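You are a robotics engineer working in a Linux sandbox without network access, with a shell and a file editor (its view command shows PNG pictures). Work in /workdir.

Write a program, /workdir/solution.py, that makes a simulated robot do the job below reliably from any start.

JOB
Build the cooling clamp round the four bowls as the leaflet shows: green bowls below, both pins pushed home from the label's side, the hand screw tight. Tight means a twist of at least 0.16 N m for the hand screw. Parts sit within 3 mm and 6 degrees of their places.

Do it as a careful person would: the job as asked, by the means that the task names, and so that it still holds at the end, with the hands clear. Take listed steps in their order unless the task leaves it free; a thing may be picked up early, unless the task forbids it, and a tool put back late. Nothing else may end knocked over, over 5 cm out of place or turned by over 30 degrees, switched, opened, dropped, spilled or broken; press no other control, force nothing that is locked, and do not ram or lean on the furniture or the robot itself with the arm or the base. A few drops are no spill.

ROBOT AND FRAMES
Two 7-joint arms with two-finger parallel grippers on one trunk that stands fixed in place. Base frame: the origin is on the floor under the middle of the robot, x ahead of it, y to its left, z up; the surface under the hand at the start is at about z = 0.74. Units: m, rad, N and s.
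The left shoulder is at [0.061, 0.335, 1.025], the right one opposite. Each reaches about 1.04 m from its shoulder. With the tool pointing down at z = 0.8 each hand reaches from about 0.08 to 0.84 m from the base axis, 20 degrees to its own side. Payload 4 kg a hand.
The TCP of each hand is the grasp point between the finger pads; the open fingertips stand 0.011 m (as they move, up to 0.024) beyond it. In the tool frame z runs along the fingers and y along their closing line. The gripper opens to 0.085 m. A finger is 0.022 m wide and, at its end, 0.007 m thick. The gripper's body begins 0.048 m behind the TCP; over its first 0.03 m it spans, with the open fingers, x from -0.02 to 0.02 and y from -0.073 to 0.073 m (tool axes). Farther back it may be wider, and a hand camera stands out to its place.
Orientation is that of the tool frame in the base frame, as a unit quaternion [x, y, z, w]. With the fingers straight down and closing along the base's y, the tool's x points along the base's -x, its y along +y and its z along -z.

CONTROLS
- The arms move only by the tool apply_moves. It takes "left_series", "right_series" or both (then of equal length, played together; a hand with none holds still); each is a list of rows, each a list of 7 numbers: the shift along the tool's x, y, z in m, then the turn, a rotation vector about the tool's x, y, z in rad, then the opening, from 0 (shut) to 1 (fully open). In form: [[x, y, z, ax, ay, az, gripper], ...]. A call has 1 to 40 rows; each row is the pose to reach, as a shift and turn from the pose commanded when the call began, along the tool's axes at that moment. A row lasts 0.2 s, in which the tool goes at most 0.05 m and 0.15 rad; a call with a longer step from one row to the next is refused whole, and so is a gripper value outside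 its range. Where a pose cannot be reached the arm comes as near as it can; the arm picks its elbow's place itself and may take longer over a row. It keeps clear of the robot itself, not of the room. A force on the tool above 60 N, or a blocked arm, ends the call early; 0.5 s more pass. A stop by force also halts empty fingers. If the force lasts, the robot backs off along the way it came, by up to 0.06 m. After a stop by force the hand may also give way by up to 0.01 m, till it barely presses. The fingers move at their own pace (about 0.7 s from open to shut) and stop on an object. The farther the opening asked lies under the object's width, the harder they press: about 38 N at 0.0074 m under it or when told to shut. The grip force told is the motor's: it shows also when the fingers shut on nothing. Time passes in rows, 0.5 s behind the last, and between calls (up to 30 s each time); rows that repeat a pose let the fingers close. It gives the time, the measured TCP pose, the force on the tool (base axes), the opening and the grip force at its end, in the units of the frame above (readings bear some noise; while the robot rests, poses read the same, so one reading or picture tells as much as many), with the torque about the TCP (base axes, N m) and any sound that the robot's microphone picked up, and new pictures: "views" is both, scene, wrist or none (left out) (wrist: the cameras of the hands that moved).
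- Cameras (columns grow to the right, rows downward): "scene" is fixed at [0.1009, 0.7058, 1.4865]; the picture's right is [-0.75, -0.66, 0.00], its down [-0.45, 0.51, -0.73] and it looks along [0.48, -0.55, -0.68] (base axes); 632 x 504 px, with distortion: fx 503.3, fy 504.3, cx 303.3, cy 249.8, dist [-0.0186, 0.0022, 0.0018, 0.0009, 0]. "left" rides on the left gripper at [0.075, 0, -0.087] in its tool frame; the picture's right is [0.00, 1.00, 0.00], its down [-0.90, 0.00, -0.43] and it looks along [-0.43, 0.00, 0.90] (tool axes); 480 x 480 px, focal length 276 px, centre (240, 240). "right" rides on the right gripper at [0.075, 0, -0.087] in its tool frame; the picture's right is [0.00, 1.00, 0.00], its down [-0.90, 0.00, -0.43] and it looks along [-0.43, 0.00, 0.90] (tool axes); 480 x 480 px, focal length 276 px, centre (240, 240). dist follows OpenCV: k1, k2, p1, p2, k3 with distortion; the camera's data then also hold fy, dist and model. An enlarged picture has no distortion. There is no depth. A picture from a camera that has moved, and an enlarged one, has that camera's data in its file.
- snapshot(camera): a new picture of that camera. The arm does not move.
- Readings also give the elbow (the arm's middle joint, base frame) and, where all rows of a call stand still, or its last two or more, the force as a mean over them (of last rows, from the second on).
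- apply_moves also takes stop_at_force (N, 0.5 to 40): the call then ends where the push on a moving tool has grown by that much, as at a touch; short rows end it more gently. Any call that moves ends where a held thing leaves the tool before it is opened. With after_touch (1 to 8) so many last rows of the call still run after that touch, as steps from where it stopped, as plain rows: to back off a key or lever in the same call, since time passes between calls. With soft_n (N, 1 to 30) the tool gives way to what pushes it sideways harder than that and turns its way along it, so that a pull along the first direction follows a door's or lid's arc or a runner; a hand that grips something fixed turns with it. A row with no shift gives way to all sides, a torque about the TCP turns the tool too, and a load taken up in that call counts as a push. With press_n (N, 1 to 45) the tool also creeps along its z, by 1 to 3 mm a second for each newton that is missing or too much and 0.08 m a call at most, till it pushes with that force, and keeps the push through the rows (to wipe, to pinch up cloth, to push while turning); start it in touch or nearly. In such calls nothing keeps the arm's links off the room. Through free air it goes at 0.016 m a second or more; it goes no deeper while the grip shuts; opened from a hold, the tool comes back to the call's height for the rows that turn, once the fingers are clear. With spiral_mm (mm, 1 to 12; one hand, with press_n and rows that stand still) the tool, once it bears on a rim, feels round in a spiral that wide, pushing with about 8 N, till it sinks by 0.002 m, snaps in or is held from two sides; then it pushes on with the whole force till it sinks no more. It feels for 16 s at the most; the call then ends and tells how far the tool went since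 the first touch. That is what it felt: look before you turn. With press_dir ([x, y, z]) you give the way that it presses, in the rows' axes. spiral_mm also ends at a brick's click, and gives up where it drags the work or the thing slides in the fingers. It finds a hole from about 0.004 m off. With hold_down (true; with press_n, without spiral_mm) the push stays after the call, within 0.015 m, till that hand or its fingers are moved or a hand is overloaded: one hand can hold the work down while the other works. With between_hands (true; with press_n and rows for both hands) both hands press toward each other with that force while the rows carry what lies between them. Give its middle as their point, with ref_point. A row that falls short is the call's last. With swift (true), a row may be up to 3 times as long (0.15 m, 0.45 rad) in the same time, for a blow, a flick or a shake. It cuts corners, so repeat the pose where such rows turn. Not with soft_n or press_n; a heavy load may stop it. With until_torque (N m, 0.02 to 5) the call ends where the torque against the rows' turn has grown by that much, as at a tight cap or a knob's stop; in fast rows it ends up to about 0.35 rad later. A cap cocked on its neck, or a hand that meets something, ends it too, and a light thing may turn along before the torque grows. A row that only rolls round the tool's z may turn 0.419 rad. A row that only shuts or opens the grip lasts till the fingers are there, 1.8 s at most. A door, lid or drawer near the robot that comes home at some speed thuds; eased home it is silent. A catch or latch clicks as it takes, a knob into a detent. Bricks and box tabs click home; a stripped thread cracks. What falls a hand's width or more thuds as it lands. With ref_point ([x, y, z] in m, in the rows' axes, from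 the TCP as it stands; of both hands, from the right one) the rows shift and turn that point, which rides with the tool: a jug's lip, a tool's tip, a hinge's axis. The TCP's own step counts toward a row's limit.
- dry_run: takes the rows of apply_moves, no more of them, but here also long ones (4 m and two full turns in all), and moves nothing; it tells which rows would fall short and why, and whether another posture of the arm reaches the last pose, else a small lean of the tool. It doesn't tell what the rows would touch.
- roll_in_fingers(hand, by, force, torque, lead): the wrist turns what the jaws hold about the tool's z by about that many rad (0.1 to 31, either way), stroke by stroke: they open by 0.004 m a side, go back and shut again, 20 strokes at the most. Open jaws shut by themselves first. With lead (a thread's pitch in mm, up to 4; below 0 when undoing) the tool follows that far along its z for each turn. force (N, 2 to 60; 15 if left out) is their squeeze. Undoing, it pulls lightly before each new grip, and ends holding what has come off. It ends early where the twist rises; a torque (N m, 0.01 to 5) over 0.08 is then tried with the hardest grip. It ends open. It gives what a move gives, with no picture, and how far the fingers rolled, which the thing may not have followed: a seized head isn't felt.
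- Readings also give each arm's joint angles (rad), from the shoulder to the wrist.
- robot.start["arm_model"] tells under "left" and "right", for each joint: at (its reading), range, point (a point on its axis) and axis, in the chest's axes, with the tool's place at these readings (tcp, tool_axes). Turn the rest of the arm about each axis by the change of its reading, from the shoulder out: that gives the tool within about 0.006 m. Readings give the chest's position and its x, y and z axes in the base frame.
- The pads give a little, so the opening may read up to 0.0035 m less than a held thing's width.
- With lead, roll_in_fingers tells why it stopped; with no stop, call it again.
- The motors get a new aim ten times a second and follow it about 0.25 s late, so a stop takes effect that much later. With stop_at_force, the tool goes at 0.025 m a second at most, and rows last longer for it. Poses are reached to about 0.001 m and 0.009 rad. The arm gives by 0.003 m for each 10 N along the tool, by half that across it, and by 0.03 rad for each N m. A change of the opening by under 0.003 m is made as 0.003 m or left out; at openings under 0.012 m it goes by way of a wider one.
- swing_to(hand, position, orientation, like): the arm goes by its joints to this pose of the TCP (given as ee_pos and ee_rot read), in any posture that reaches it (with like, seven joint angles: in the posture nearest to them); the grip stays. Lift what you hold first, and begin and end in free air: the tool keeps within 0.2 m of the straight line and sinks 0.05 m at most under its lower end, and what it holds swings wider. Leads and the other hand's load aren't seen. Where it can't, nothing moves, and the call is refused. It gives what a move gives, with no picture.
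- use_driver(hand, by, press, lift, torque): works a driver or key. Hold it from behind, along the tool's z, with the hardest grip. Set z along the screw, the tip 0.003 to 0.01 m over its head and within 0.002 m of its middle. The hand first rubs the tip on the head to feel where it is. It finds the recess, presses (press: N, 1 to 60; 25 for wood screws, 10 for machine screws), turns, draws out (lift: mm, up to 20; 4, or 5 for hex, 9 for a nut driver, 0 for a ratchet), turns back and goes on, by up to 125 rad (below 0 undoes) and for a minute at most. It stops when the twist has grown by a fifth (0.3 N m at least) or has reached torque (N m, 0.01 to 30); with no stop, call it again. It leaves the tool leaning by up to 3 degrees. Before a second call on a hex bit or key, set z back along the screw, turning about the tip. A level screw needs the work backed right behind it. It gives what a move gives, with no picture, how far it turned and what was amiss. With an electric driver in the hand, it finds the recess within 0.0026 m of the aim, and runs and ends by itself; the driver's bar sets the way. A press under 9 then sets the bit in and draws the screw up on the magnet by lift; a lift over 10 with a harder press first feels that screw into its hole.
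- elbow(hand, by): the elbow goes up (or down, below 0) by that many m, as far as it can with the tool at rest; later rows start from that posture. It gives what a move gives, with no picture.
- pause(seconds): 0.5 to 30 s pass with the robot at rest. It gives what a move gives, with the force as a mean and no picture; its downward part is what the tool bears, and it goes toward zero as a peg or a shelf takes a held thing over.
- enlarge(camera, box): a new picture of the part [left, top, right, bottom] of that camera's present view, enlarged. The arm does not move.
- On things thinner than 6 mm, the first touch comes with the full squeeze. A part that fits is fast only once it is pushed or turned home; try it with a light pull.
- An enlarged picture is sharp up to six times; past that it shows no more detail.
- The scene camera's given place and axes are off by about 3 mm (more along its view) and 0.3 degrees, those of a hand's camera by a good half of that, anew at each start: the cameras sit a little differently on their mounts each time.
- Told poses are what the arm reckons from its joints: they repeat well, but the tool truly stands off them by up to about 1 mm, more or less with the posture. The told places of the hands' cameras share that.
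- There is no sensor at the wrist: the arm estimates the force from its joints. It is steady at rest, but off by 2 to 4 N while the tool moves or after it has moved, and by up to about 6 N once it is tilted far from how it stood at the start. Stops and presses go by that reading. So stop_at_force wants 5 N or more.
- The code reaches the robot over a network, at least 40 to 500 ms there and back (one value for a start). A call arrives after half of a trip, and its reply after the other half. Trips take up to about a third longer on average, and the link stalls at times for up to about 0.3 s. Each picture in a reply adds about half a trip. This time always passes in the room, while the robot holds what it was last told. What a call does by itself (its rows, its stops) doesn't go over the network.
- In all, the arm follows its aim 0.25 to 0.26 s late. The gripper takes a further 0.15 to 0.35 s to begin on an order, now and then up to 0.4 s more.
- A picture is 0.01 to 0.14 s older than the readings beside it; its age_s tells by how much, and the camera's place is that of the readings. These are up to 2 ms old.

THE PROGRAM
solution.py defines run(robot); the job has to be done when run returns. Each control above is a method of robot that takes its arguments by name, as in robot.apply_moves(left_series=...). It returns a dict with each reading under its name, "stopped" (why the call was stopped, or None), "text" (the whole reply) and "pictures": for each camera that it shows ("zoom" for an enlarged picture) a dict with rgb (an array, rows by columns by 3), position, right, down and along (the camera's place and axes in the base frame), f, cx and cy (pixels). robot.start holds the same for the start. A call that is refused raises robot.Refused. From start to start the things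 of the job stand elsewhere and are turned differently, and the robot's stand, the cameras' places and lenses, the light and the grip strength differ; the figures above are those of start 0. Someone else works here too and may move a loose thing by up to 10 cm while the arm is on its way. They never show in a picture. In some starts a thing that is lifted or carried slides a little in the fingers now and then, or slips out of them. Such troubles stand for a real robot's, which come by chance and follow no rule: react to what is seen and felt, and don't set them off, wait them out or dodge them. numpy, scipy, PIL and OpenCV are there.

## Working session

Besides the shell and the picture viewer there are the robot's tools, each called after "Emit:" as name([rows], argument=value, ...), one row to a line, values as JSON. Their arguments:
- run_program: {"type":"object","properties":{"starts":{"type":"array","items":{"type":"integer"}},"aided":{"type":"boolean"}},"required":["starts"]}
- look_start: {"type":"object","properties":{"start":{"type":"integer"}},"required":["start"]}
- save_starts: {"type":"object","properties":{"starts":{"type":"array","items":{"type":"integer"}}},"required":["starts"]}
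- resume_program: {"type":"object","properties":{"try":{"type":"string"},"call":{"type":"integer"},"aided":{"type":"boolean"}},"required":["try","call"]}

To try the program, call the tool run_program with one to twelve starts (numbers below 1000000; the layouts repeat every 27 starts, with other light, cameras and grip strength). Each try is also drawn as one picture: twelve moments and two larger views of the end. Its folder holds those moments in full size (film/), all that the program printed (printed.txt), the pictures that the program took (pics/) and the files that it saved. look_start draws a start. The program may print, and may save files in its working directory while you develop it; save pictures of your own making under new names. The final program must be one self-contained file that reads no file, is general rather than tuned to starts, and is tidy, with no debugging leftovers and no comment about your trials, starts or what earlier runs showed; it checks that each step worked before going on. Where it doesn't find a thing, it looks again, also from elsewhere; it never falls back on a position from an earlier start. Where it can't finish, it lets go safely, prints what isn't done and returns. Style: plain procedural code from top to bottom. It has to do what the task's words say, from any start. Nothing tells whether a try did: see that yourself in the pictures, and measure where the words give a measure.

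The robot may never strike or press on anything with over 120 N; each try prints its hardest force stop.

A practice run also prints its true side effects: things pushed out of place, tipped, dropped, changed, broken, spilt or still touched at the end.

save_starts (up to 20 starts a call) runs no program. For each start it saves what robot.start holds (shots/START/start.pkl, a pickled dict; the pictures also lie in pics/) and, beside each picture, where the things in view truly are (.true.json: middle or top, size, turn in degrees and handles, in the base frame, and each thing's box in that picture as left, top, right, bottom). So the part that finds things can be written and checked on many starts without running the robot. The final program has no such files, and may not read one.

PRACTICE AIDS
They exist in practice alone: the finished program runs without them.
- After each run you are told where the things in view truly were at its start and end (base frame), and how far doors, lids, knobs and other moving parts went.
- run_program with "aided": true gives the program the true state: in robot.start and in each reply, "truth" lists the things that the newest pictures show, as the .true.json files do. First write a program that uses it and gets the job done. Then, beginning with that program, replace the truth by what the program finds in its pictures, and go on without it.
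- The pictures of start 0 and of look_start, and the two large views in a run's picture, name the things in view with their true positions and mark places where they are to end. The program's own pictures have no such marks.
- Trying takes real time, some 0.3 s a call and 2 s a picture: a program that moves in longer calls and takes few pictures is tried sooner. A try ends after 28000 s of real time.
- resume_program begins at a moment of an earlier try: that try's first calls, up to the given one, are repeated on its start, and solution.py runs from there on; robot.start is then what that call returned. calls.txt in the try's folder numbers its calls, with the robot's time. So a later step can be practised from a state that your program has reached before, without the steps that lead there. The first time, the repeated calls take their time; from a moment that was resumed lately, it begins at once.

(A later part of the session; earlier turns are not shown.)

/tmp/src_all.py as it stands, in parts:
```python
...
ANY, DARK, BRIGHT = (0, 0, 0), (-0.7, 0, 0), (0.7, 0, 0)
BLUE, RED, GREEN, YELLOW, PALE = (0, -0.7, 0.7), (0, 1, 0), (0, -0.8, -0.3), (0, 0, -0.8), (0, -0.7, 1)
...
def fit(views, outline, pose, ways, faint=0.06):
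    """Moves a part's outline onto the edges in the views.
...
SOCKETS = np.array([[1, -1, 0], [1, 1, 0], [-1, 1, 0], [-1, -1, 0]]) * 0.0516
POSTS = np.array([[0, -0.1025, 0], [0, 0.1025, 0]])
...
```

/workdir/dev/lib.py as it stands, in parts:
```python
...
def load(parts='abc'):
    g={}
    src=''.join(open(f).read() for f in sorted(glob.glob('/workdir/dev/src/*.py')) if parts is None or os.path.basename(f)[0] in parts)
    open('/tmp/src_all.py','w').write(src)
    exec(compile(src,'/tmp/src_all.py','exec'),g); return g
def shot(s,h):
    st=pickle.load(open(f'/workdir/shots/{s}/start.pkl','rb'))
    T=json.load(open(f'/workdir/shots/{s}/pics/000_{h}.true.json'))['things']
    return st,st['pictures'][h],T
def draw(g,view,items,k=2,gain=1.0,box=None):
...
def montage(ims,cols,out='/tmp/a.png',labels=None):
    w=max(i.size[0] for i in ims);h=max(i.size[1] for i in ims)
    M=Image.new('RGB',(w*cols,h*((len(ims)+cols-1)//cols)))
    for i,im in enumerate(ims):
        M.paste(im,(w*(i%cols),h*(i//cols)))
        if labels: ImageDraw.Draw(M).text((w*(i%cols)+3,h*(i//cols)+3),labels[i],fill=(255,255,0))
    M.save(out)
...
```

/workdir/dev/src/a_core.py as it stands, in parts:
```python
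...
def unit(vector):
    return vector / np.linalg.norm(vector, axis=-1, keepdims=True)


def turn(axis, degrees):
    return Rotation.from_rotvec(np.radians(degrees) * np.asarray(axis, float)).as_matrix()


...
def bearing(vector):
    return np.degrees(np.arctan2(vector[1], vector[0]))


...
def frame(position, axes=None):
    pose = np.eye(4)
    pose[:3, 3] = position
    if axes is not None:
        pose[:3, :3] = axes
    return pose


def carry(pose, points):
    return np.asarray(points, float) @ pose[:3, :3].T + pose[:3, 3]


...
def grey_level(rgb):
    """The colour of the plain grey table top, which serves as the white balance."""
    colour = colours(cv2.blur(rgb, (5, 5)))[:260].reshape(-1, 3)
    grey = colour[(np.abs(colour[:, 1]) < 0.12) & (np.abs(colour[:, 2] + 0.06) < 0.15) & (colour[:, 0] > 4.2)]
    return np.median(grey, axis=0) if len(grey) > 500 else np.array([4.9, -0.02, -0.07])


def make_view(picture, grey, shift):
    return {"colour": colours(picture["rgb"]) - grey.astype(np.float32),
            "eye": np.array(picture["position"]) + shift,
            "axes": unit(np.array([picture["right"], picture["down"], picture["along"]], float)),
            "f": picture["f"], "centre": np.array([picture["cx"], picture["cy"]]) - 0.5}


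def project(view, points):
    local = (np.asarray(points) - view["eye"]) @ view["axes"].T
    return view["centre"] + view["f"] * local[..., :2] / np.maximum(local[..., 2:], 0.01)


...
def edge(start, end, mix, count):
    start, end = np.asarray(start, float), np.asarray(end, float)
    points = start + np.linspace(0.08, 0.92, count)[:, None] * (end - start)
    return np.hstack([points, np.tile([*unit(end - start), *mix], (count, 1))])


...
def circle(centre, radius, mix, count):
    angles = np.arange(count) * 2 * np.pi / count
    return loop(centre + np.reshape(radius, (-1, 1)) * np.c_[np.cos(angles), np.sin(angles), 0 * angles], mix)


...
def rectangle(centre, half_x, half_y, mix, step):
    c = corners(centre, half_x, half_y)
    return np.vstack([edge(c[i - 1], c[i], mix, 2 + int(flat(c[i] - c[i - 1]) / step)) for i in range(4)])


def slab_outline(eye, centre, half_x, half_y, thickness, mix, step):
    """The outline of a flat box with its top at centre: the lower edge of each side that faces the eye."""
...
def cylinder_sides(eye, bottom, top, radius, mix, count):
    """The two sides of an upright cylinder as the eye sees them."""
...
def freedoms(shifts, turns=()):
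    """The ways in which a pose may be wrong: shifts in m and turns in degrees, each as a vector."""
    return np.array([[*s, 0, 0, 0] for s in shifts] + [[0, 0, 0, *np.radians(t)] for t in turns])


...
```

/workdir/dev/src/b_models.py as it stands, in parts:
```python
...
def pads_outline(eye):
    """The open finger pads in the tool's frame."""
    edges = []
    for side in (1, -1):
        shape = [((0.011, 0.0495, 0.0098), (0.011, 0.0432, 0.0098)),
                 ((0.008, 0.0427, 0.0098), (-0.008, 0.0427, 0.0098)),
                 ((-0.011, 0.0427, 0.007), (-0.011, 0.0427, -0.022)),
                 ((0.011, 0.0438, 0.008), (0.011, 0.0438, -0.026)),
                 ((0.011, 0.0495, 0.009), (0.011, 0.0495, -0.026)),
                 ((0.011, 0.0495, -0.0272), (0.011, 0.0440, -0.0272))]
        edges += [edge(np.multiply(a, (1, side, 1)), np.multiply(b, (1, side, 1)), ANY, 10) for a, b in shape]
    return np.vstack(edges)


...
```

View /tmp/a.png

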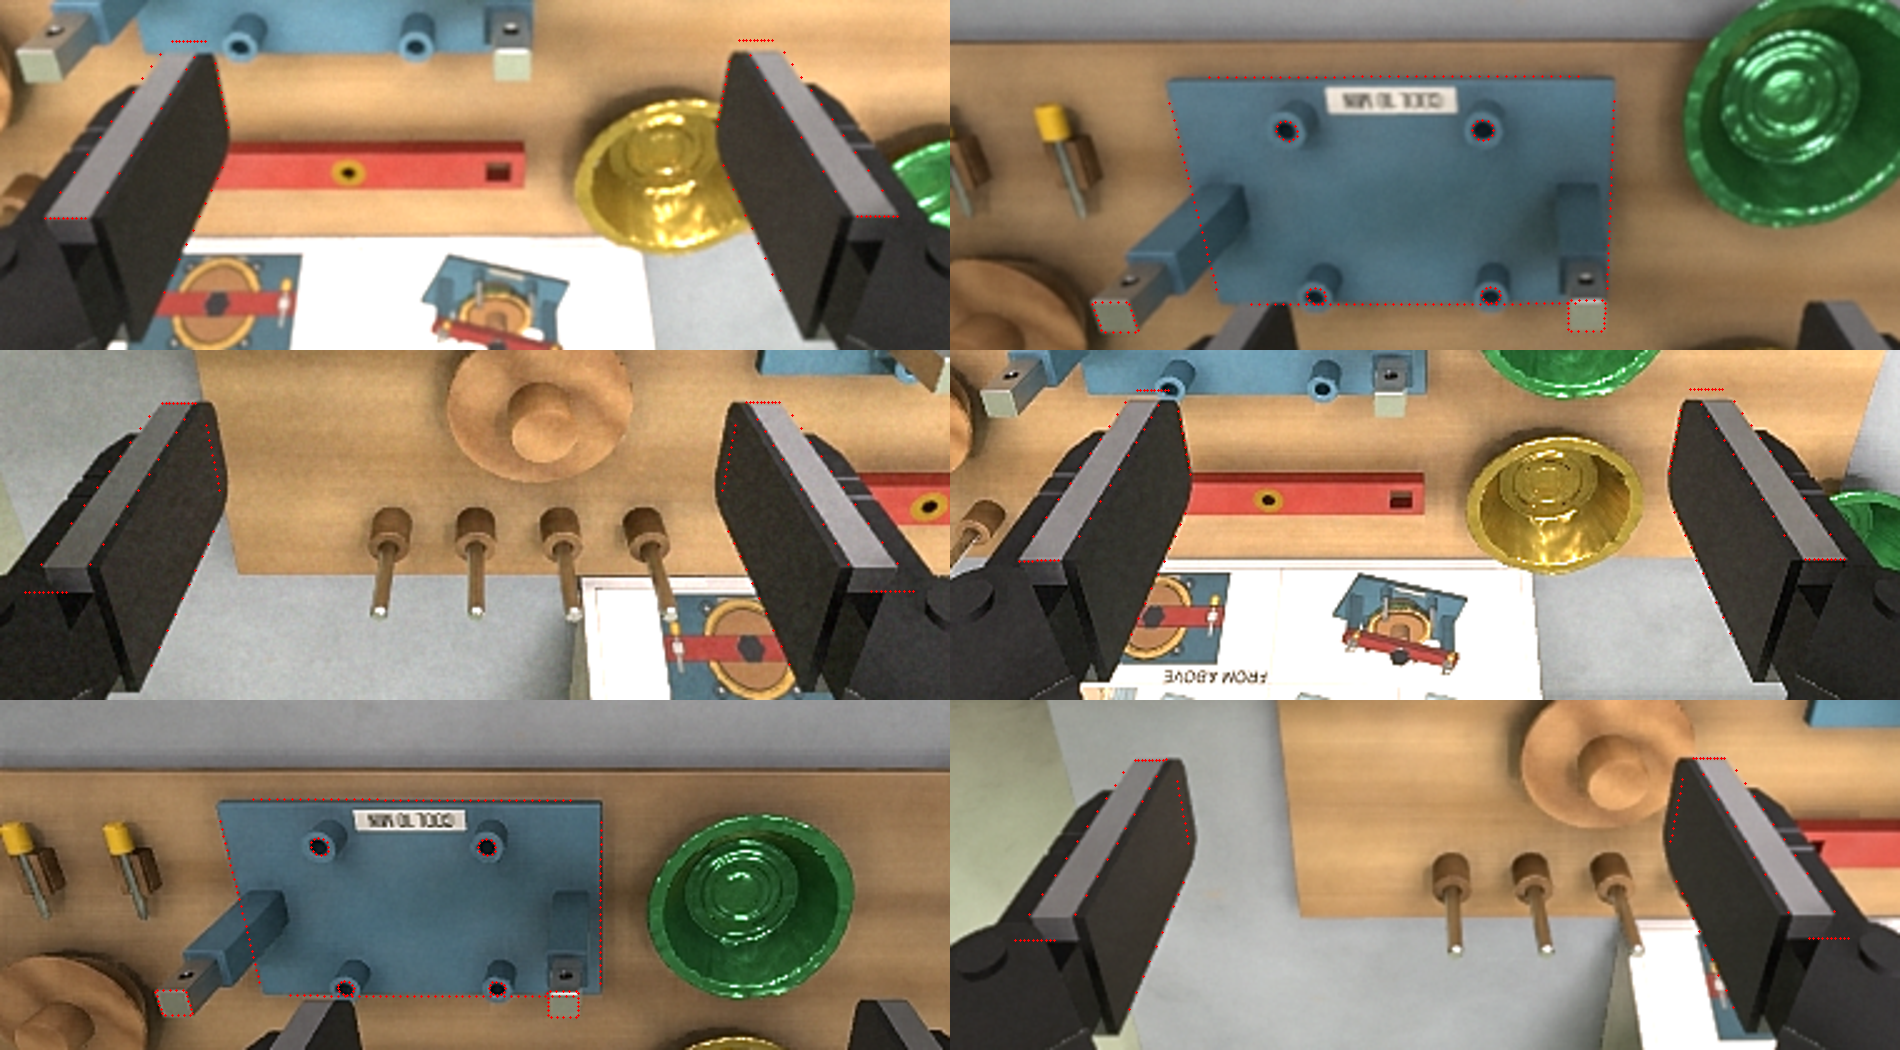

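```bash
cd /workdir; cat >> dev/lib.py <<'E'
def residuals(g,view,outline,pose,reach=6,faint=0.05):
    """per point offset (mm, along image normal = outward) ; nan if unseen"""
    rows=outline(g['carry'](np.linalg.inv(pose),view['eye'])); P=g['carry'](pose,rows[:,:3]); px=g['project'](view,P)
    d=g['unit'](g['project'](view,P+1e-4*rows[:,3:6]@pose[:3,:3].T)-px); n=d[:,::-1]*[-1,1]
    c,step=g['edge_profiles'](view,px,n,rows[:,6:],reach); r=np.arange(len(c))
    pk=np.argmax(c*np.exp(-0.5*((np.arange(33)-16)/7.)**2),1).clip(1,31); b,t,a=(c[r,pk+k] for k in(-1,0,1))
    off=(pk-16+(0.5*(a-b)/np.maximum(2*t-a-b,1e-6)).clip(-1,1))*step*np.linalg.norm(P-view['eye'],axis=1)/view['f']*1000
    ok=(t>faint)&g['in_picture'](view,px)
    if 'hidden' in view: ok&=~view['hidden'](P)
    return np.where(ok,off,np.nan)
E
cat > /tmp/t2.py <<'E'
import sys,time; sys.path.insert(0,'/workdir/dev')
from lib import *
g=load(); globals().update({k:v for k,v in g.items() if not k.startswith('__')})
D=[]
for s in range(40):
  for h in('left','right'):
    st,p,T=shot(s,h)
    tool=frame(st[h+'_ee_pos'],Rotation.from_quat(st[h+'_ee_rot']).as_matrix())
    D.append((make_view(p,grey_level(p['rgb']),np.zeros(3)),tool))
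q=np.array([0.0080,0.0427,0.0427,0.0438,0.0495,-0.0265])
def mk(q):
    def o(eye):
        E=[]
        for side in(1,-1):
            shape=[((0.011,0.0490,q[0]),(0.011,0.0435,q[0])),((0.007,q[1],0.0098),(-0.007,q[1],0.0098)),((-0.011,q[2],0.006),(-0.011,q[2],-0.022)),
             ((0.011,q[3],0.007),(0.011,q[3],-0.025)),((0.011,q[4],0.007),(0.011,q[4],-0.025)),((0.011,0.0495,q[5]),(0.011,0.0445,q[5]))]
            E+=[edge(np.multiply(a,(1,side,1)),np.multiply(b,(1,side,1)),ANY,10) for a,b in shape]
        return np.vstack(E)
    return o
for it in range(4):
    o=mk(q); R=[];O=[]
    for v,tool in D:
        pose,sup=fit([v],o,tool,freedoms(0.005*np.eye(3),[0.5*v['axes'][2]]))
        R.append(np.nanmedian(residuals(g,v,o,pose).reshape(2,6,10),2)); O.append([*(tool[:3,:3].T@(tool[:3,3]-pose[:3,3])*1000),sup])
    R=np.array(R); m=np.nanmedian(R,0); print(q,'\n',m.round(2),np.nanstd(R,0)[0].round(2),np.mean(O,0).round(2),np.std(O,0).round(2),np.min(O,0)[3])
    # numeric gradient of normal offset wrt q
    v,tool=D[0]
    rows=o(0);px=project(v,carry(tool,rows[:,:3]));d=unit(project(v,carry(tool,rows[:,:3]+1e-4*rows[:,3:6]))-px);n=d[:,::-1]*[-1,1]
    px2=project(v,carry(tool,mk(q+1e-3)(0)[:,:3])); gr=(((px2-px)*n).sum(1)*np.linalg.norm(carry(tool,rows[:,:3])-v['eye'],axis=1)/v['f']*1000).reshape(2,6,10).mean(2)
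    q=q+1e-3*(m/gr).mean(0)
E
python3 /tmp/t2.py 2>&1 | grep -v Warn
```

```text
[ 0.008   0.0427  0.0427  0.0438  0.0495 -0.0265] 
 [[-0.22  0.45 -0.17 -0.3   0.07 -0.02]
 [ 0.32 -0.45  0.16  0.32 -0.07  0.01]] [0.34 0.08 0.08 0.12 0.03 0.06] [-0.17  0.23 -0.23  0.99] [1.79 1.62 1.79 0.02] 0.9166666666666666
[ 0.0076  0.0423  0.0429  0.0441  0.0494 -0.0265] 
 [[ 0.03  0.01 -0.02 -0.01  0.    0.  ]
 [ 0.03 -0.02  0.01  0.03  0.01 -0.05]] [0.28 0.06 0.08 0.11 0.04 0.06] [-0.16  0.23 -0.2   0.99] [1.79 1.61 1.79 0.02] 0.9333333333333333
[ 0.0076  0.0423  0.0429  0.0441  0.0494 -0.0265] 
 [[ 0.05 -0.   -0.01  0.   -0.   -0.  ]
 [ 0.02 -0.01 -0.    0.02  0.01 -0.04]] [0.28 0.06 0.08 0.11 0.04 0.06] [-0.14  0.23 -0.19  0.99] [1.79 1.62 1.79 0.02] 0.9333333333333333
[ 0.0076  0.0423  0.0429  0.0442  0.0494 -0.0265] 
 [[ 0.05  0.   -0.01  0.   -0.   -0.  ]
 [ 0.02 -0.01 -0.    0.02  0.01 -0.04]] [0.28 0.06 0.08 0.11 0.03 0.06] [-0.13  0.23 -0.18  0.99] [1.79 1.62 1.79 0.02] 0.9333333333333333
```

```bash
cd /workdir; python3 - <<'E'
s=open('dev/src/b_models.py').read()
a=s.index('        shape = [');b=s.index('        edges += [edge(np.multiply')
s=s[:a]+'''        shape = [((0.011, 0.0490, 0.0076), (0.011, 0.0435, 0.0076)),
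                 ((0.007, 0.0423, 0.0098), (-0.007, 0.0423, 0.0098)),
                 ((-0.011, 0.0429, 0.006), (-0.011, 0.0429, -0.022)),
                 ((0.011, 0.0442, 0.007), (0.011, 0.0442, -0.025)),
                 ((0.011, 0.0494, 0.007), (0.011, 0.0494, -0.025)),
                 ((0.011, 0.0495, -0.0265), (0.011, 0.0445, -0.0265))]
'''+s[b:]
open('dev/src/b_models.py','w').write(s)
E
cat > /tmp/t1.py <<'E'
import sys,time,warnings; sys.path.insert(0,'/workdir/dev'); warnings.simplefilter('ignore')
from lib import *
g=load(); globals().update({k:v for k,v in g.items() if not k.startswith('__')})
res=[];RR=[];M=[]
for s in range(40):
  for h in('left',):
    st,p,T=shot(s,h)
    tool=frame(st[h+'_ee_pos'],Rotation.from_quat(st[h+'_ee_rot']).as_matrix())
    grey=grey_level(p['rgb']); v=make_view(p,grey,np.zeros(3))
    M.append([*(tool[:3,:3].T@(v['eye']-tool[:3,3]))*1000,*(tool[:3,:3].T@v['axes'][2])*1000,p['f']])
    pose,sup=fit([v],pads_outline,tool,freedoms(0.005*np.eye(3),[0.5*v['axes'][2]]))
    off=tool[:3,3]-pose[:3,3]; roll=np.degrees(Rotation.from_matrix(tool[:3,:3]@pose[:3,:3].T).as_rotvec()@v['axes'][2])
    b=[t_ for t_ in T if t_['name']=='clamp base']
    if b and abs(b[0]['centre'][1]-v['eye'][1])<0.2:
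        c=np.array([*b[0]['centre'][:2],.762])
        vv=make_view(p,grey,off)
        bp,sb=fit([vv],base_outline,frame(c+[.004,-.003,0]),freedoms([.008*X,.008*Y,.004*Z],[2*Z]))
        res.append([*(tool[:3,:3].T@off*1000),roll,sup,*(bp[:3,3]-c)*1000,bearing(bp[:3,0]),sb])
        RR.append(residuals(g,vv,base_outline,frame(c),reach=4))
res=np.array(res); np.set_printoptions(precision=2)
print('mean',np.nanmean(res,0)); print('sd',np.nanstd(res,0)); print(np.corrcoef(res[:,3],res[:,8])[0,1])
print(np.nanmedian(RR,0)); print(np.mean(M,0),np.std(M,0))
E
python3 /tmp/t1.py
```

```text
mean [-0.32  0.46 -0.33 -0.01  1.    0.73 -0.1  -2.15 -0.03  0.93]
sd [1.8  1.89 1.84 0.14 0.01 0.91 0.78 0.63 0.19 0.03]
0.7459418578547028
[-1.5  -1.48 -1.53 -1.56 -1.54 -1.48 -1.34 -1.3  -1.33 -1.36 -1.42 -0.93  1.7   6.33  9.77 11.1    nan  6.86 -2.33 -1.48 -0.92 -1.56 -1.58 -1.23 -1.25 -1.29 -1.19 -1.22 -1.2
 -1.15 -1.08 -1.01  0.02  1.92  2.2   0.75 -1.15 -1.35 -1.15 -1.04 -0.95 -0.99 -0.99 -1.06 -1.04 -0.99 -0.98 -0.95 -0.91 -0.93 -0.93 -0.96 -1.1  -0.96 -0.08  2.01  2.09  0.03
 -0.92 -1.18 -1.04 -0.92 -0.92 -0.83 -0.86 -0.67 -0.77  0.5   0.32  0.27  0.22  0.24  0.13  0.2   0.19  0.21  0.11 -0.   -0.01  0.07  0.22  0.31  0.24  0.18  0.11  0.09 -0.01
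 -0.    0.04  0.06  0.07  0.06 -0.56 -0.51 -0.52 -0.5  -0.52 -0.53 -0.54 -0.66 -0.61 -0.6  -0.65 -0.68 -0.7  -0.63 -0.42 -0.35 -0.45 -0.38 -0.2  -0.15 -0.15 -0.18 -0.18 -0.24
 -0.21 -0.2  -0.2  -0.2  -0.34 -0.46 -0.46 -0.46 -0.45 -0.42 -0.49 -0.58 -0.58 -0.54 -0.62 -0.64 -0.7  -0.68 -0.88 -0.78 -0.88 -1.47 -1.52 -1.47 -1.5  -1.43 -1.08 -0.89 -1.22
 -1.05 -0.98 -0.97 -0.89 -1.   -1.17 -1.26 -1.41 -1.31 -1.23 -0.91 -0.81 -0.96 -0.77 -0.68 -0.68 -0.74 -0.68 -0.83 -0.93 -0.88 -0.81 -0.66 -0.72 -0.86 -1.09 -1.01 -1.02 -1.21
 -1.26 -1.1  -1.13 -1.16 -1.12 -0.89 -0.72 -0.95 -1.31 -1.23 -1.26 -1.12 -1.31 -1.62 -0.59 -0.49 -0.38 -0.6  -0.84  1.14  1.3   1.4   1.48  1.54  1.54  1.25  1.2   1.23  1.26
  0.56  0.29  0.32  0.18  0.25  0.17  0.12 -0.19 -0.26 -0.32 -0.32 -0.29 -0.15 -0.23 -0.24 -0.22 -0.22 -0.29  0.79  0.82  0.79  0.8   0.86]
[  75.14   -0.25  -87.03 -430.19    0.28  902.74  276.2 ] [1.08 1.28 0.13 1.07 1.07 0.51 0.  ]
```

```bash
cd /workdir; python3 - <<'E'
import pickle,glob,numpy as np
np.set_printoptions(precision=3,suppress=True,linewidth=200)
for f in sorted(glob.glob('runs/004_start0/*.pkl')+glob.glob('runs/005_start0/*.pkl')):
    p=pickle.load(open(f,'rb')); print(f[5:],np.array(p['position']),np.array(p['along']),round(p['f']),[k for k in p if 'ee' in k])
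E
sed -n 1,200p runs/004_start0/solution.py | tail -45
```

```text
004_start0/base_front.pkl [0.326 0.128 0.963] [ 0.943  0.003 -0.333] 512 []
004_start0/base_top.pkl [0.527 0.03  1.125] [ 0.208 -0.001 -0.978] 510 []
004_start0/base_topL.pkl [0.526 0.03  1.125] [ 0.208 -0.001 -0.978] 1657 []
004_start0/base_topR.pkl [0.526 0.03  1.125] [ 0.208 -0.001 -0.978] 1657 []
004_start0/bowl_side.pkl [0.308 0.25  0.94 ] [ 0.825 -0.002 -0.564] 728 []
004_start0/bowl_top.pkl [0.483 0.249 1.019] [ 0.183  0.005 -0.983] 741 []
004_start0/former_side.pkl [ 0.335 -0.283  0.908] [ 0.877 -0.001 -0.48 ] 1263 []
004_start0/former_top.pkl [ 0.636 -0.246  1.056] [ 0.26   0.002 -0.966] 902 []
004_start0/leaf0.pkl [0.564 0.028 1.078] [ 0.969  0.001 -0.248] 1657 []
004_start0/leaf1.pkl [0.564 0.029 1.078] [ 0.969  0.001 -0.248] 1657 []
004_start0/leaf2.pkl [0.564 0.029 1.078] [ 0.969  0.001 -0.248] 1657 []
004_start0/leaf3.pkl [0.564 0.029 1.078] [ 0.969  0.001 -0.248] 1657 []
004_start0/leaf4.pkl [0.564 0.029 1.078] [ 0.969  0.001 -0.248] 1657 []
004_start0/leaf7.pkl [0.564 0.029 1.078] [ 0.969  0.001 -0.248] 1657 []
004_start0/pin_front.pkl [ 0.335 -0.283  0.908] [ 0.877 -0.001 -0.48 ] 1367 []
004_start0/pin_side.pkl [ 0.457 -0.412  1.029] [ 0.239  0.412 -0.879] 1657 []
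004_start0/pin_top.pkl [ 0.516 -0.189  0.987] [ 0.181 -0.003 -0.983] 1163 []
004_start0/postL_front.pkl [0.326 0.128 0.963] [ 0.943  0.003 -0.334] 1657 []
004_start0/postR_side.pkl [ 0.457 -0.412  1.029] [ 0.239  0.412 -0.879] 1578 []
004_start0/rod_side.pkl [ 0.335 -0.283  0.908] [ 0.877 -0.001 -0.48 ] 1657 []
004_start0/rod_top.pkl [ 0.636 -0.246  1.056] [ 0.26   0.002 -0.966] 1637 []
004_start0/screw_side.pkl [ 0.335 -0.284  0.908] [ 0.877 -0.001 -0.48 ] 1275 []
004_start0/screw_top.pkl [ 0.516 -0.19   0.987] [ 0.182 -0.002 -0.983] 1216 []
004_start0/sock_front.pkl [0.326 0.128 0.963] [ 0.943  0.003 -0.334] 1560 []
004_start0/yoke_end.pkl [ 0.636 -0.242  1.056] [ 0.261  0.002 -0.965] 1657 []
004_start0/yoke_mid.pkl [ 0.636 -0.242  1.056] [ 0.261  0.002 -0.965] 1657 []
004_start0/yoke_top.pkl [ 0.636 -0.242  1.056] [ 0.261  0.002 -0.965] 552 []
005_start0/00_pre.pkl [ 0.634 -0.146  0.927] [ 0.713  0.001 -0.702] 584 ['left_ee', 'right_ee']
005_start0/01_held.pkl [ 0.633 -0.145  1.017] [ 0.712  0.001 -0.702] 528 ['left_ee', 'right_ee']
005_start0/02_above.pkl [0.496 0.082 0.915] [ 0.711  0.001 -0.703] 1657 ['left_ee', 'right_ee']
005_start0/03_in.pkl [0.496 0.082 0.898] [ 0.712  0.001 -0.703] 1657 ['left_ee', 'right_ee']
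005_start0/04_pressed.pkl [0.496 0.083 0.898] [ 0.714  0.001 -0.7  ] 1657 ['left_ee', 'right_ee']
005_start0/05_above.pkl [ 0.497 -0.022  0.916] [ 0.714 -0.003 -0.7  ] 1657 ['left_ee', 'right_ee']
005_start0/06_in.pkl [ 0.498 -0.022  0.911] [ 0.714 -0.004 -0.7  ] 1657 ['left_ee', 'right_ee']
005_start0/07_pressed.pkl [ 0.498 -0.021  0.911] [ 0.719 -0.004 -0.695] 1657 ['left_ee', 'right_ee']
005_start0/08_above.pkl [0.391 0.084 0.913] [ 0.715  0.001 -0.7  ] 1657 ['left_ee', 'right_ee']
005_start0/09_in.pkl [0.392 0.084 0.908] [ 0.714 -0.001 -0.7  ] 1657 ['left_ee', 'right_ee']
005_start0/10_pressed.pkl [0.391 0.084 0.886] [ 0.717 -0.005 -0.698] 1657 ['left_ee', 'right_ee']
005_start0/11_above.pkl [ 0.391 -0.022  0.914] [ 0.714  0.    -0.7  ] 1657 ['left_ee', 'right_ee']
005_start0/12_in.pkl [ 0.392 -0.021  0.886] [ 0.714  0.007 -0.7  ] 1657 ['left_ee', 'right_ee']
005_start0/13_pressed.pkl [ 0.392 -0.021  0.885] [ 0.719  0.004 -0.696] 1657 ['left_ee', 'right_ee']
005_start0/14_done.pkl [ 0.392 -0.021  0.994] [ 0.714  0.    -0.7  ] 489 ['left_ee', 'right_ee']
def run(robot):
    x=X(robot)
    x.go('right',[0.45,-0.35,1.1],look_R())
    x.go('left',[0.68,0.03,1.08],look_R(0,50))
    for i,y in enumerate([0.13,0.065,-0.005,-0.07]):
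        x.zoom('left',[0.905,y,0.915],0.045,f'leaf{i}')
    x.zoom('left',[0.89,0.13,0.86],0.045,'leaf4')
    x.zoom('left',[0.89,-0.07,0.86],0.045,'leaf7')
    # base from above, front
    x.go('left',[0.5,0.03,1.08],look_R(0,0))
    x.aim('left',[0.545,0.03,0.76],0,-15,0.36,10)
    x.zoom('left',[0.545,0.03,0.76],0.17,'base_top')
    x.zoom('left',[0.545,0.13,0.85],0.03,'base_topL')
    x.zoom('left',[0.545,-0.07,0.85],0.03,'base_topR')
    x.aim('left',[0.545,0.13,0.84],0,45,0.25,10)
    x.zoom('left',[0.545,0.08,0.81],0.12,'base_front')
    x.zoom('left',[0.545,0.13,0.855],0.035,'postL_front')
    x.zoom('left',[0.5,0.08,0.775],0.035,'sock_front')
    x.go('left',[0.45,0.25,1.0],look_R(0,0))
    x.aim('left',[0.486,0.25,0.77],0,-15,0.25,10)
    x.zoom('left',[0.486,0.25,0.77],0.08,'bowl_top')
    x.aim('left',[0.486,0.25,0.77],0,35,0.25,10)
    x.zoom('left',[0.486,0.25,0.77],0.08,'bowl_side')
    x.go('left',[0.45,0.3,1.05],look_R(0,0))
    x.aim('right',[0.519,-0.19,0.767],0,-15,0.22,10)
    x.zoom('right',[0.519,-0.155,0.767],0.045,'pin_top')
    x.zoom('right',[0.505,-0.3,0.78],0.04,'screw_top')
    x.aim('right',[0.505,-0.3,0.78],0,45,0.22,10)
    x.zoom('right',[0.505,-0.3,0.775],0.04,'screw_side')
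    x.zoom('right',[0.519,-0.22,0.767],0.04,'pin_front')
    x.zoom('right',[0.625,-0.22,0.78],0.06,'former_side')
    x.zoom('right',[0.735,-0.31,0.79],0.05,'rod_side')
    x.go('right',[0.5,-0.35,0.95],look_R(0,0))
    x.go('right',[0.5,-0.35,0.95],look_R(80,0))
    x.aim('right',[0.519,-0.22,0.767],80,35,0.25,10)
    x.zoom('right',[0.519,-0.22,0.767],0.045,'pin_side')
    x.zoom('right',[0.545,-0.07,0.84],0.05,'postR_side')
    x.go('right',[0.5,-0.35,0.98],look_R(0,0))
    x.aim('right',[0.735,-0.2,0.8],0,-15,0.25,10)
    x.zoom('right',[0.735,-0.2,0.8],0.04,'rod_top')
    x.zoom('right',[0.625,-0.22,0.78],0.07,'former_top')
    x.aim('right',[0.71,0.03,0.766],0,-15,0.3,10)
    x.zoom('right',[0.71,0.03,0.766],0.13,'yoke_top')
    x.zoom('right',[0.71,0.03,0.766],0.03,'yoke_mid')
    x.zoom('right',[0.71,0.13,0.766],0.03,'yoke_end')
```

```bash
cd /workdir; cat >> dev/lib.py <<'E'
def calib(g,s,h):
    st,p,T=shot(s,h)
    tool=g['frame'](st[h+'_ee_pos'],g['Rotation'].from_quat(st[h+'_ee_rot']).as_matrix())
    grey=g['grey_level'](p['rgb']); v=g['make_view'](p,grey,np.zeros(3))
    pose,sup=g['fit']([v],g['pads_outline'],tool,g['freedoms'](0.005*np.eye(3),[0.5*v['axes'][2]]))
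    return grey, v['axes']@(tool[:3,3]-pose[:3,3])
def old(g,f,h,cache={}):
    if h not in cache: cache[h]=calib(g,0,h)
    grey,off=cache[h]; p=pickle.load(open('/workdir/runs/'+f+'.pkl','rb'))
    v=g['make_view'](p,grey,np.array([p['right'],p['down'],p['along']]).T@off); v['raw']=p
    return v
def shape_fit(g,mk,q,data,sig=0.0005,iters=5,reach_mm=2.0,ways=None,prior=2.0):
    """data: list of (view,pose). Fits q (m) and per-view pose shifts."""
    q=np.array(q,float); poses=[p.copy() for v,p in data]; q0=q.copy()
    ways=g['freedoms'](sig*np.eye(3),[0.2*np.array([0,0,1.])]) if ways is None else ways; tot=np.zeros((len(data),len(ways)))
    for it in range(iters):
        A=[];b=[]
        for i,(v,_) in enumerate(data):
            pose=poses[i]; o=mk(q); eye=g['carry'](np.linalg.inv(pose),v['eye']); rows=o(eye); P=g['carry'](pose,rows[:,:3]); px=g['project'](v,P)
            dist=np.linalg.norm(P-v['eye'],axis=1); k=dist/v['f']*1000
            r=residuals(g,v,o,pose,reach=max(4,reach_mm/np.median(k)*(1 if it<3 else .6)))
            d=g['unit'](g['project'](v,P+1e-4*rows[:,3:6]@pose[:3,:3].T)-px); n=d[:,::-1]*[-1,1]
            J=np.zeros((len(r),len(q)+len(data)*len(ways)))
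            for j in range(len(q)):
                dq=np.zeros(len(q));dq[j]=1e-6
                J[:,j]=((g['project'](v,g['carry'](pose,mk(q+dq)(eye)[:,:3]))-px)*n).sum(1)*k*1000
            for j,w in enumerate(ways):
                J[:,len(q)+i*len(ways)+j]=((g['project'](v,g['carry'](g['nudged'](pose,.01*w),rows[:,:3]))-px)*n).sum(1)*k*100
            ok=np.isfinite(r); A.append(J[ok]);b.append(r[ok])
        A=np.vstack(A);b=np.concatenate(b); x=np.zeros(A.shape[1])
        pr=np.r_[np.full(len(q),1/prior**2),np.ones(tot.size)]; x0=np.r_[(q-q0)*1000,tot.ravel()]
        for _ in range(8):
            w=1/(1+((b-A@x)/0.25)**2)/0.3**2
            x=np.linalg.solve(A.T*w@A+np.diag(pr),A.T*w@b-pr*x0)
        q+=x[:len(q)]/1000; m=x[len(q):].reshape(tot.shape); tot+=m
        poses=[g['nudged'](p,mm@ways) for p,mm in zip(poses,m)]
    print('q mm',(q*1000).round(2),'med res',np.median(np.abs(b-A@x)).round(3)); print('  shifts',[((p[:3,3]-d[1][:3,3])*1000).round(1).tolist() for p,d in zip(poses,data)])
    return q,poses
E
cat > /tmp/t3.py <<'E'
import sys,time,warnings; sys.path.insert(0,'/workdir/dev'); warnings.simplefilter('ignore')
from lib import *
g=load(); globals().update({k:v for k,v in g.items() if not k.startswith('__')})
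ims=[]
def go(name,mk,q,items,**kw):
    data=[(old(g,'004_start0/'+f,h),pose) for f,h,pose in items]
    print(name,end=' '); q,poses=shape_fit(g,mk,q,data,**kw)
    for (v,_),p in zip(data,poses): ims.append(draw(g,v,[(mk(q),p,'red' if name!='yoke' else 'cyan')],k=0.83))
B=frame([.545,.03,.762])
def base(q):
    def o(eye):
        E=[slab_outline(eye,(0,0,q[0]),q[1],q[2],q[0]+0.010,BLUE,0.006)]
        E+=[circle(np.sign(s)*q[3]+q[4]*Z,q[5],DARK,12) for s in SOCKETS]
        E+=[rectangle(np.sign(p)*q[6]+q[7]*Z,q[8],q[8],ANY,0.004) for p in POSTS]
        E+=[rectangle((q[9],0,q[0]),q[10],q[11],BRIGHT,0.006)]
        return np.vstack(E)
    return o
go('base',base,[-.001,.0715,.1215,.0516,.0215,.0055,.1025,.116,.008,-.061,.008,.0365],[('base_top','left',B),('base_topL','left',B),('base_topR','left',B),('base_front','left',B),('postL_front','left',B),('sock_front','left',B),('postR_side','right',B)])
def former(q): return lambda eye: np.vstack([circle(q[0]*Z,q[1],ANY,60),circle(q[2]*Z,q[3],ANY,30)])
F=frame([.625,-.22,.752])
go('former',former,[.028,.052,.056,.017],[('former_top','right',F),('former_side','right',F)])
def bowl(q): return lambda eye: np.vstack([circle(q[0]*Z,q[1],GREEN,90)])
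W=frame([.486,.25,.752])
go('bowl',bowl,[.033,.066],[('bowl_top','left',W),('bowl_side','left',W)])
def screw(q):
    def o(eye):
        a=np.arange(72)*np.pi/36
        return np.vstack([circle(q[0]*Z,q[1]+q[2]*np.cos(6*a),ANY,72)])
    return o
S=frame([.505,-.3,.798],turn(Z,90))
go('screw',screw,[-.001,.0187,.0012],[('screw_top','right',S),('screw_side','right',S)])
def pin(q):
    return lambda eye: np.vstack([cylinder_sides(eye,0*Z,.016*Z,q[0],YELLOW,10),cylinder_sides(eye,-.045*Z,-.002*Z,q[1],ANY,14),circle(q[2]*Z,q[0],ANY,24),circle(q[3]*Z,q[4],ANY,24),circle(q[5]*Z,q[6],ANY,8)])
def PP(y): return frame([.519-.016,y,.767],turn(Y,-90))
go('pin',pin,[.0065,.003,0,.018,.005,-.05,.001],[('pin_top','right',PP(-.155)),('pin_front','right',PP(-.22)),('pin_side','right',PP(-.22))])
def rod(q): return lambda eye: np.vstack([cylinder_sides(eye,.03*Z,.072*Z,q[0],ANY,12),circle(q[1]*Z,q[0],ANY,20),circle(q[2]*Z,q[3],ANY,24)])
go('rod',rod,[.005,.074,.026,.012],[('rod_top','right',frame([.735,-.2,.752])),('rod_side','right',frame([.735,-.31,.752]))])
def yoke(q): return lambda eye: np.vstack([slab_outline(eye,(0,0,0),q[0],q[1],.014,RED,.004),circle(0*Z,q[2],YELLOW,20)]+[rectangle(np.sign(p)*q[3],q[4],q[4],ANY,.004) for p in POSTS])
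K=frame([.71,.03,.766])
go('yoke',yoke,[.016,.12,.01,.1025,.009],[('yoke_top','right',K),('base_top','left',K)])
montage(ims,5)
E
python3 /tmp/t3.py
```

```text
base Traceback (most recent call last):
  File "/tmp/t3.py", line 18, in <module>
    go('base',base,[-.001,.0715,.1215,.0516,.0215,.0055,.1025,.116,.008,-.061,.008,.0365],[('base_top','left',B),('base_topL','left',B),('base_topR','left',B),('base_front','left',B),('postL_front','left',B),('sock_front','left',B),('postR_side','right',B)])
    ~~^^^^^^^^^^^^^^^^^^^^^^^^^^^^^^^^^^^^^^^^^^^^^^^^^^^^^^^^^^^^^^^^^^^^^^^^^^^^^^^^^^^^^^^^^^^^^^^^^^^^^^^^^^^^^^^^^^^^^^^^^^^^^^^^^^^^^^^^^^^^^^^^^^^^^^^^^^^^^^^^^^^^^^^^^^^^^^^^^^^^^^^^^^^^^^^^^^^^^^^^^^^^^^^^^^^^^^^^^^^^^^^^^^^^^^^^^^^^^^^^^^^^^^^^^^^^
  File "/tmp/t3.py", line 7, in go
    print(name,end=' '); q,poses=shape_fit(g,mk,q,data,**kw)
                                 ~~~~~~~~~^^^^^^^^^^^^^^^^^^
  File "/workdir/dev/lib.py", line 67, in shape_fit
    J[:,j]=((g['project'](v,g['carry'](pose,mk(q+dq)(eye)[:,:3]))-px)*n).sum(1)*k*1000
             ~~~~~~~~~~~~~~~~~~~~~~~~~~~~~~~~~~~~~~~~~~~~~~~~~~~~^~~
ValueError: operands could not be broadcast together with shapes (266,2) (262,2) 
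```

View /tmp/a.png

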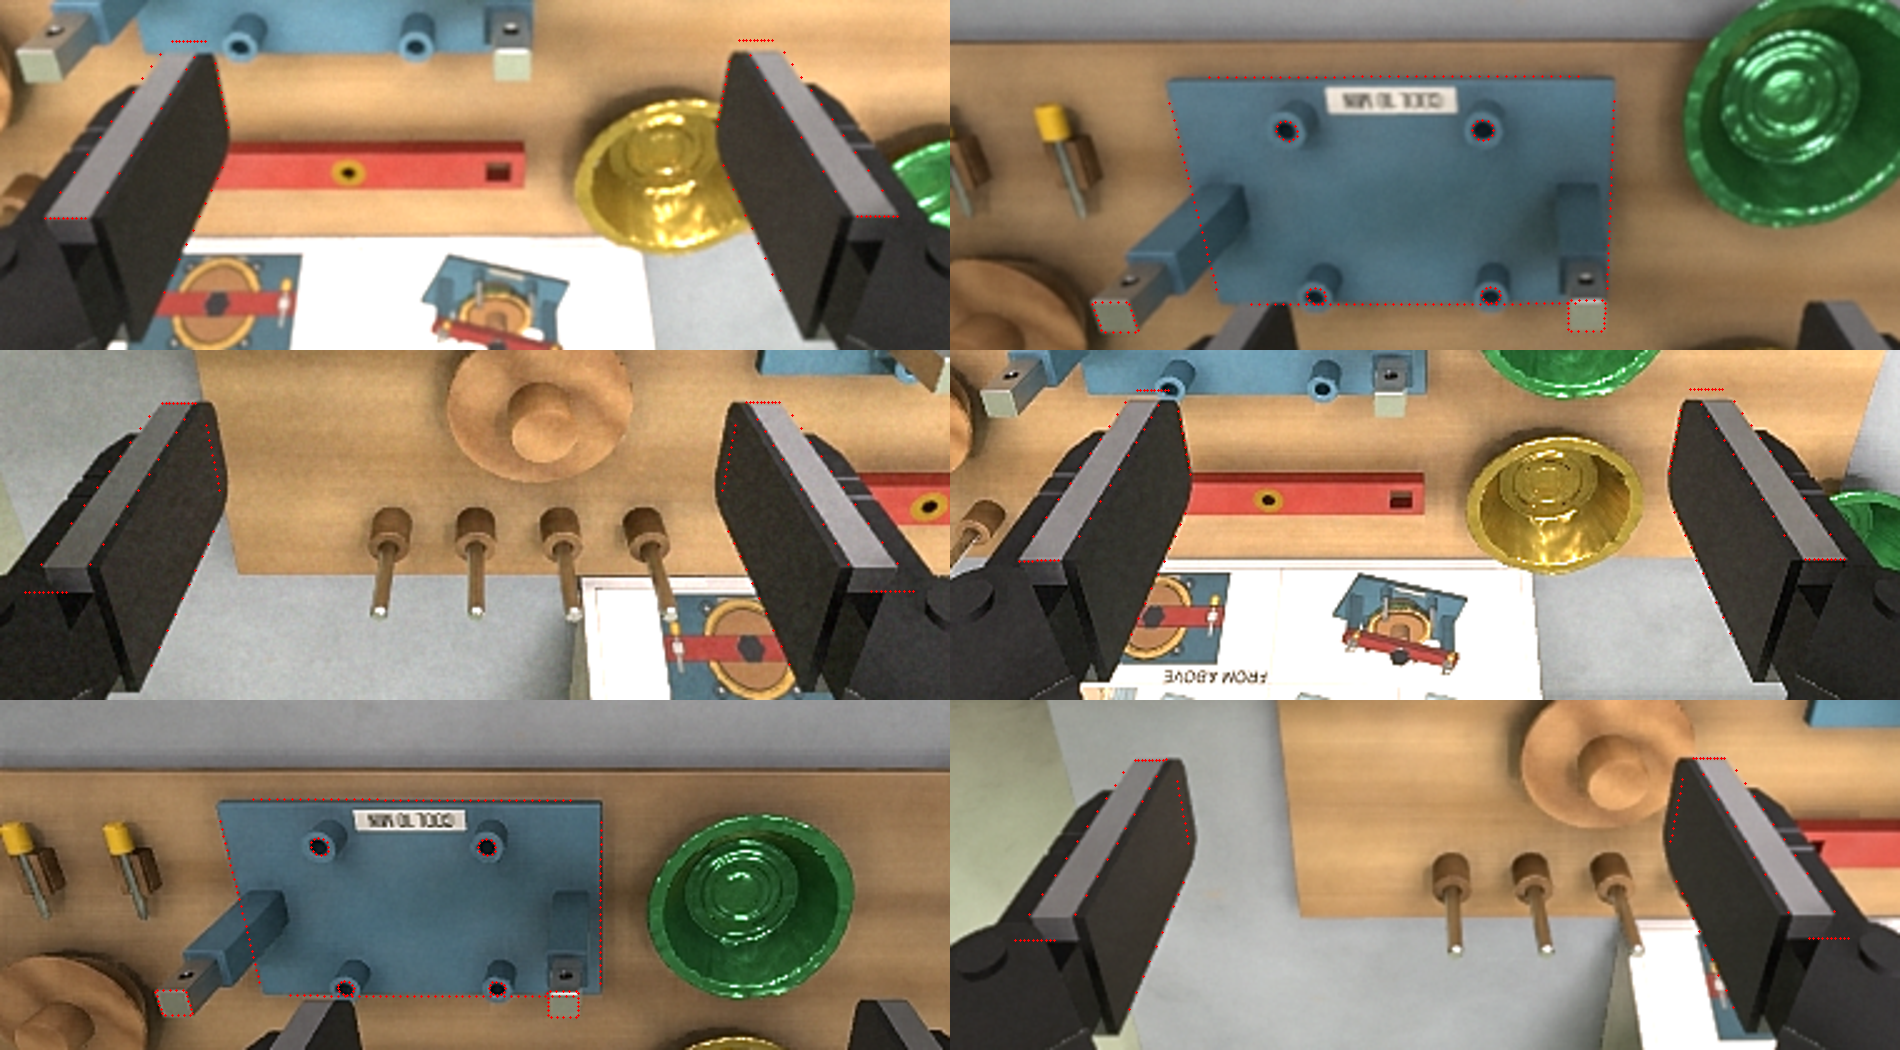

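```bash
cd /workdir; sed -i 's/BLUE,0.006)/BLUE,0.00613)/; s/ANY,0.004)/ANY,0.00457)/; s/BRIGHT,0.006)/BRIGHT,0.0064)/; s/RED,.004)/RED,.00471)/; s/ANY,.004)/ANY,.0052)/' /tmp/t3.py; python3 /tmp/t3.py
```

```text
base q mm [ -0.61  71.62 121.45  51.44  22.97   4.81 101.91 115.37   7.81 -60.91   7.23  35.1 ] med res 0.113
  shifts [[0.9, -0.1, -0.1], [0.4, -0.3, -0.1], [0.7, -0.3, 0.0], [0.7, -0.2, 0.9], [0.3, 0.1, 1.1], [0.8, -0.6, 0.7], [-0.0, 0.8, 1.0]]
former q mm [29.23 51.57 56.46 16.56] med res 0.065
  shifts [[-0.4, 0.9, -0.7], [-0.6, 0.7, 0.8]]
bowl q mm [32.31 65.53] med res 0.339
  shifts [[0.7, -0.6, -0.6], [-0.3, 0.2, 0.5]]
screw q mm [-0.76 18.46  1.36] med res 0.109
  shifts [[-0.3, 0.7, -0.2], [0.4, 0.5, 0.2]]
pin q mm [  6.35   3.02   0.24  18.04   4.43 -50.42   0.03] med res 0.07
  shifts [[-0.2, 0.5, 0.1], [0.0, 0.9, 0.8], [0.1, 1.0, 0.6]]
rod q mm [ 4.98 74.76 24.71 12.96] med res 0.046
  shifts [[-0.4, 0.8, -0.1], [0.0, 0.8, 0.0]]
yoke q mm [ 15.88 119.59  11.22 101.93   8.57] med res 0.133
  shifts [[-0.1, 0.6, 0.6], [1.4, 0.4, 0.4]]
```

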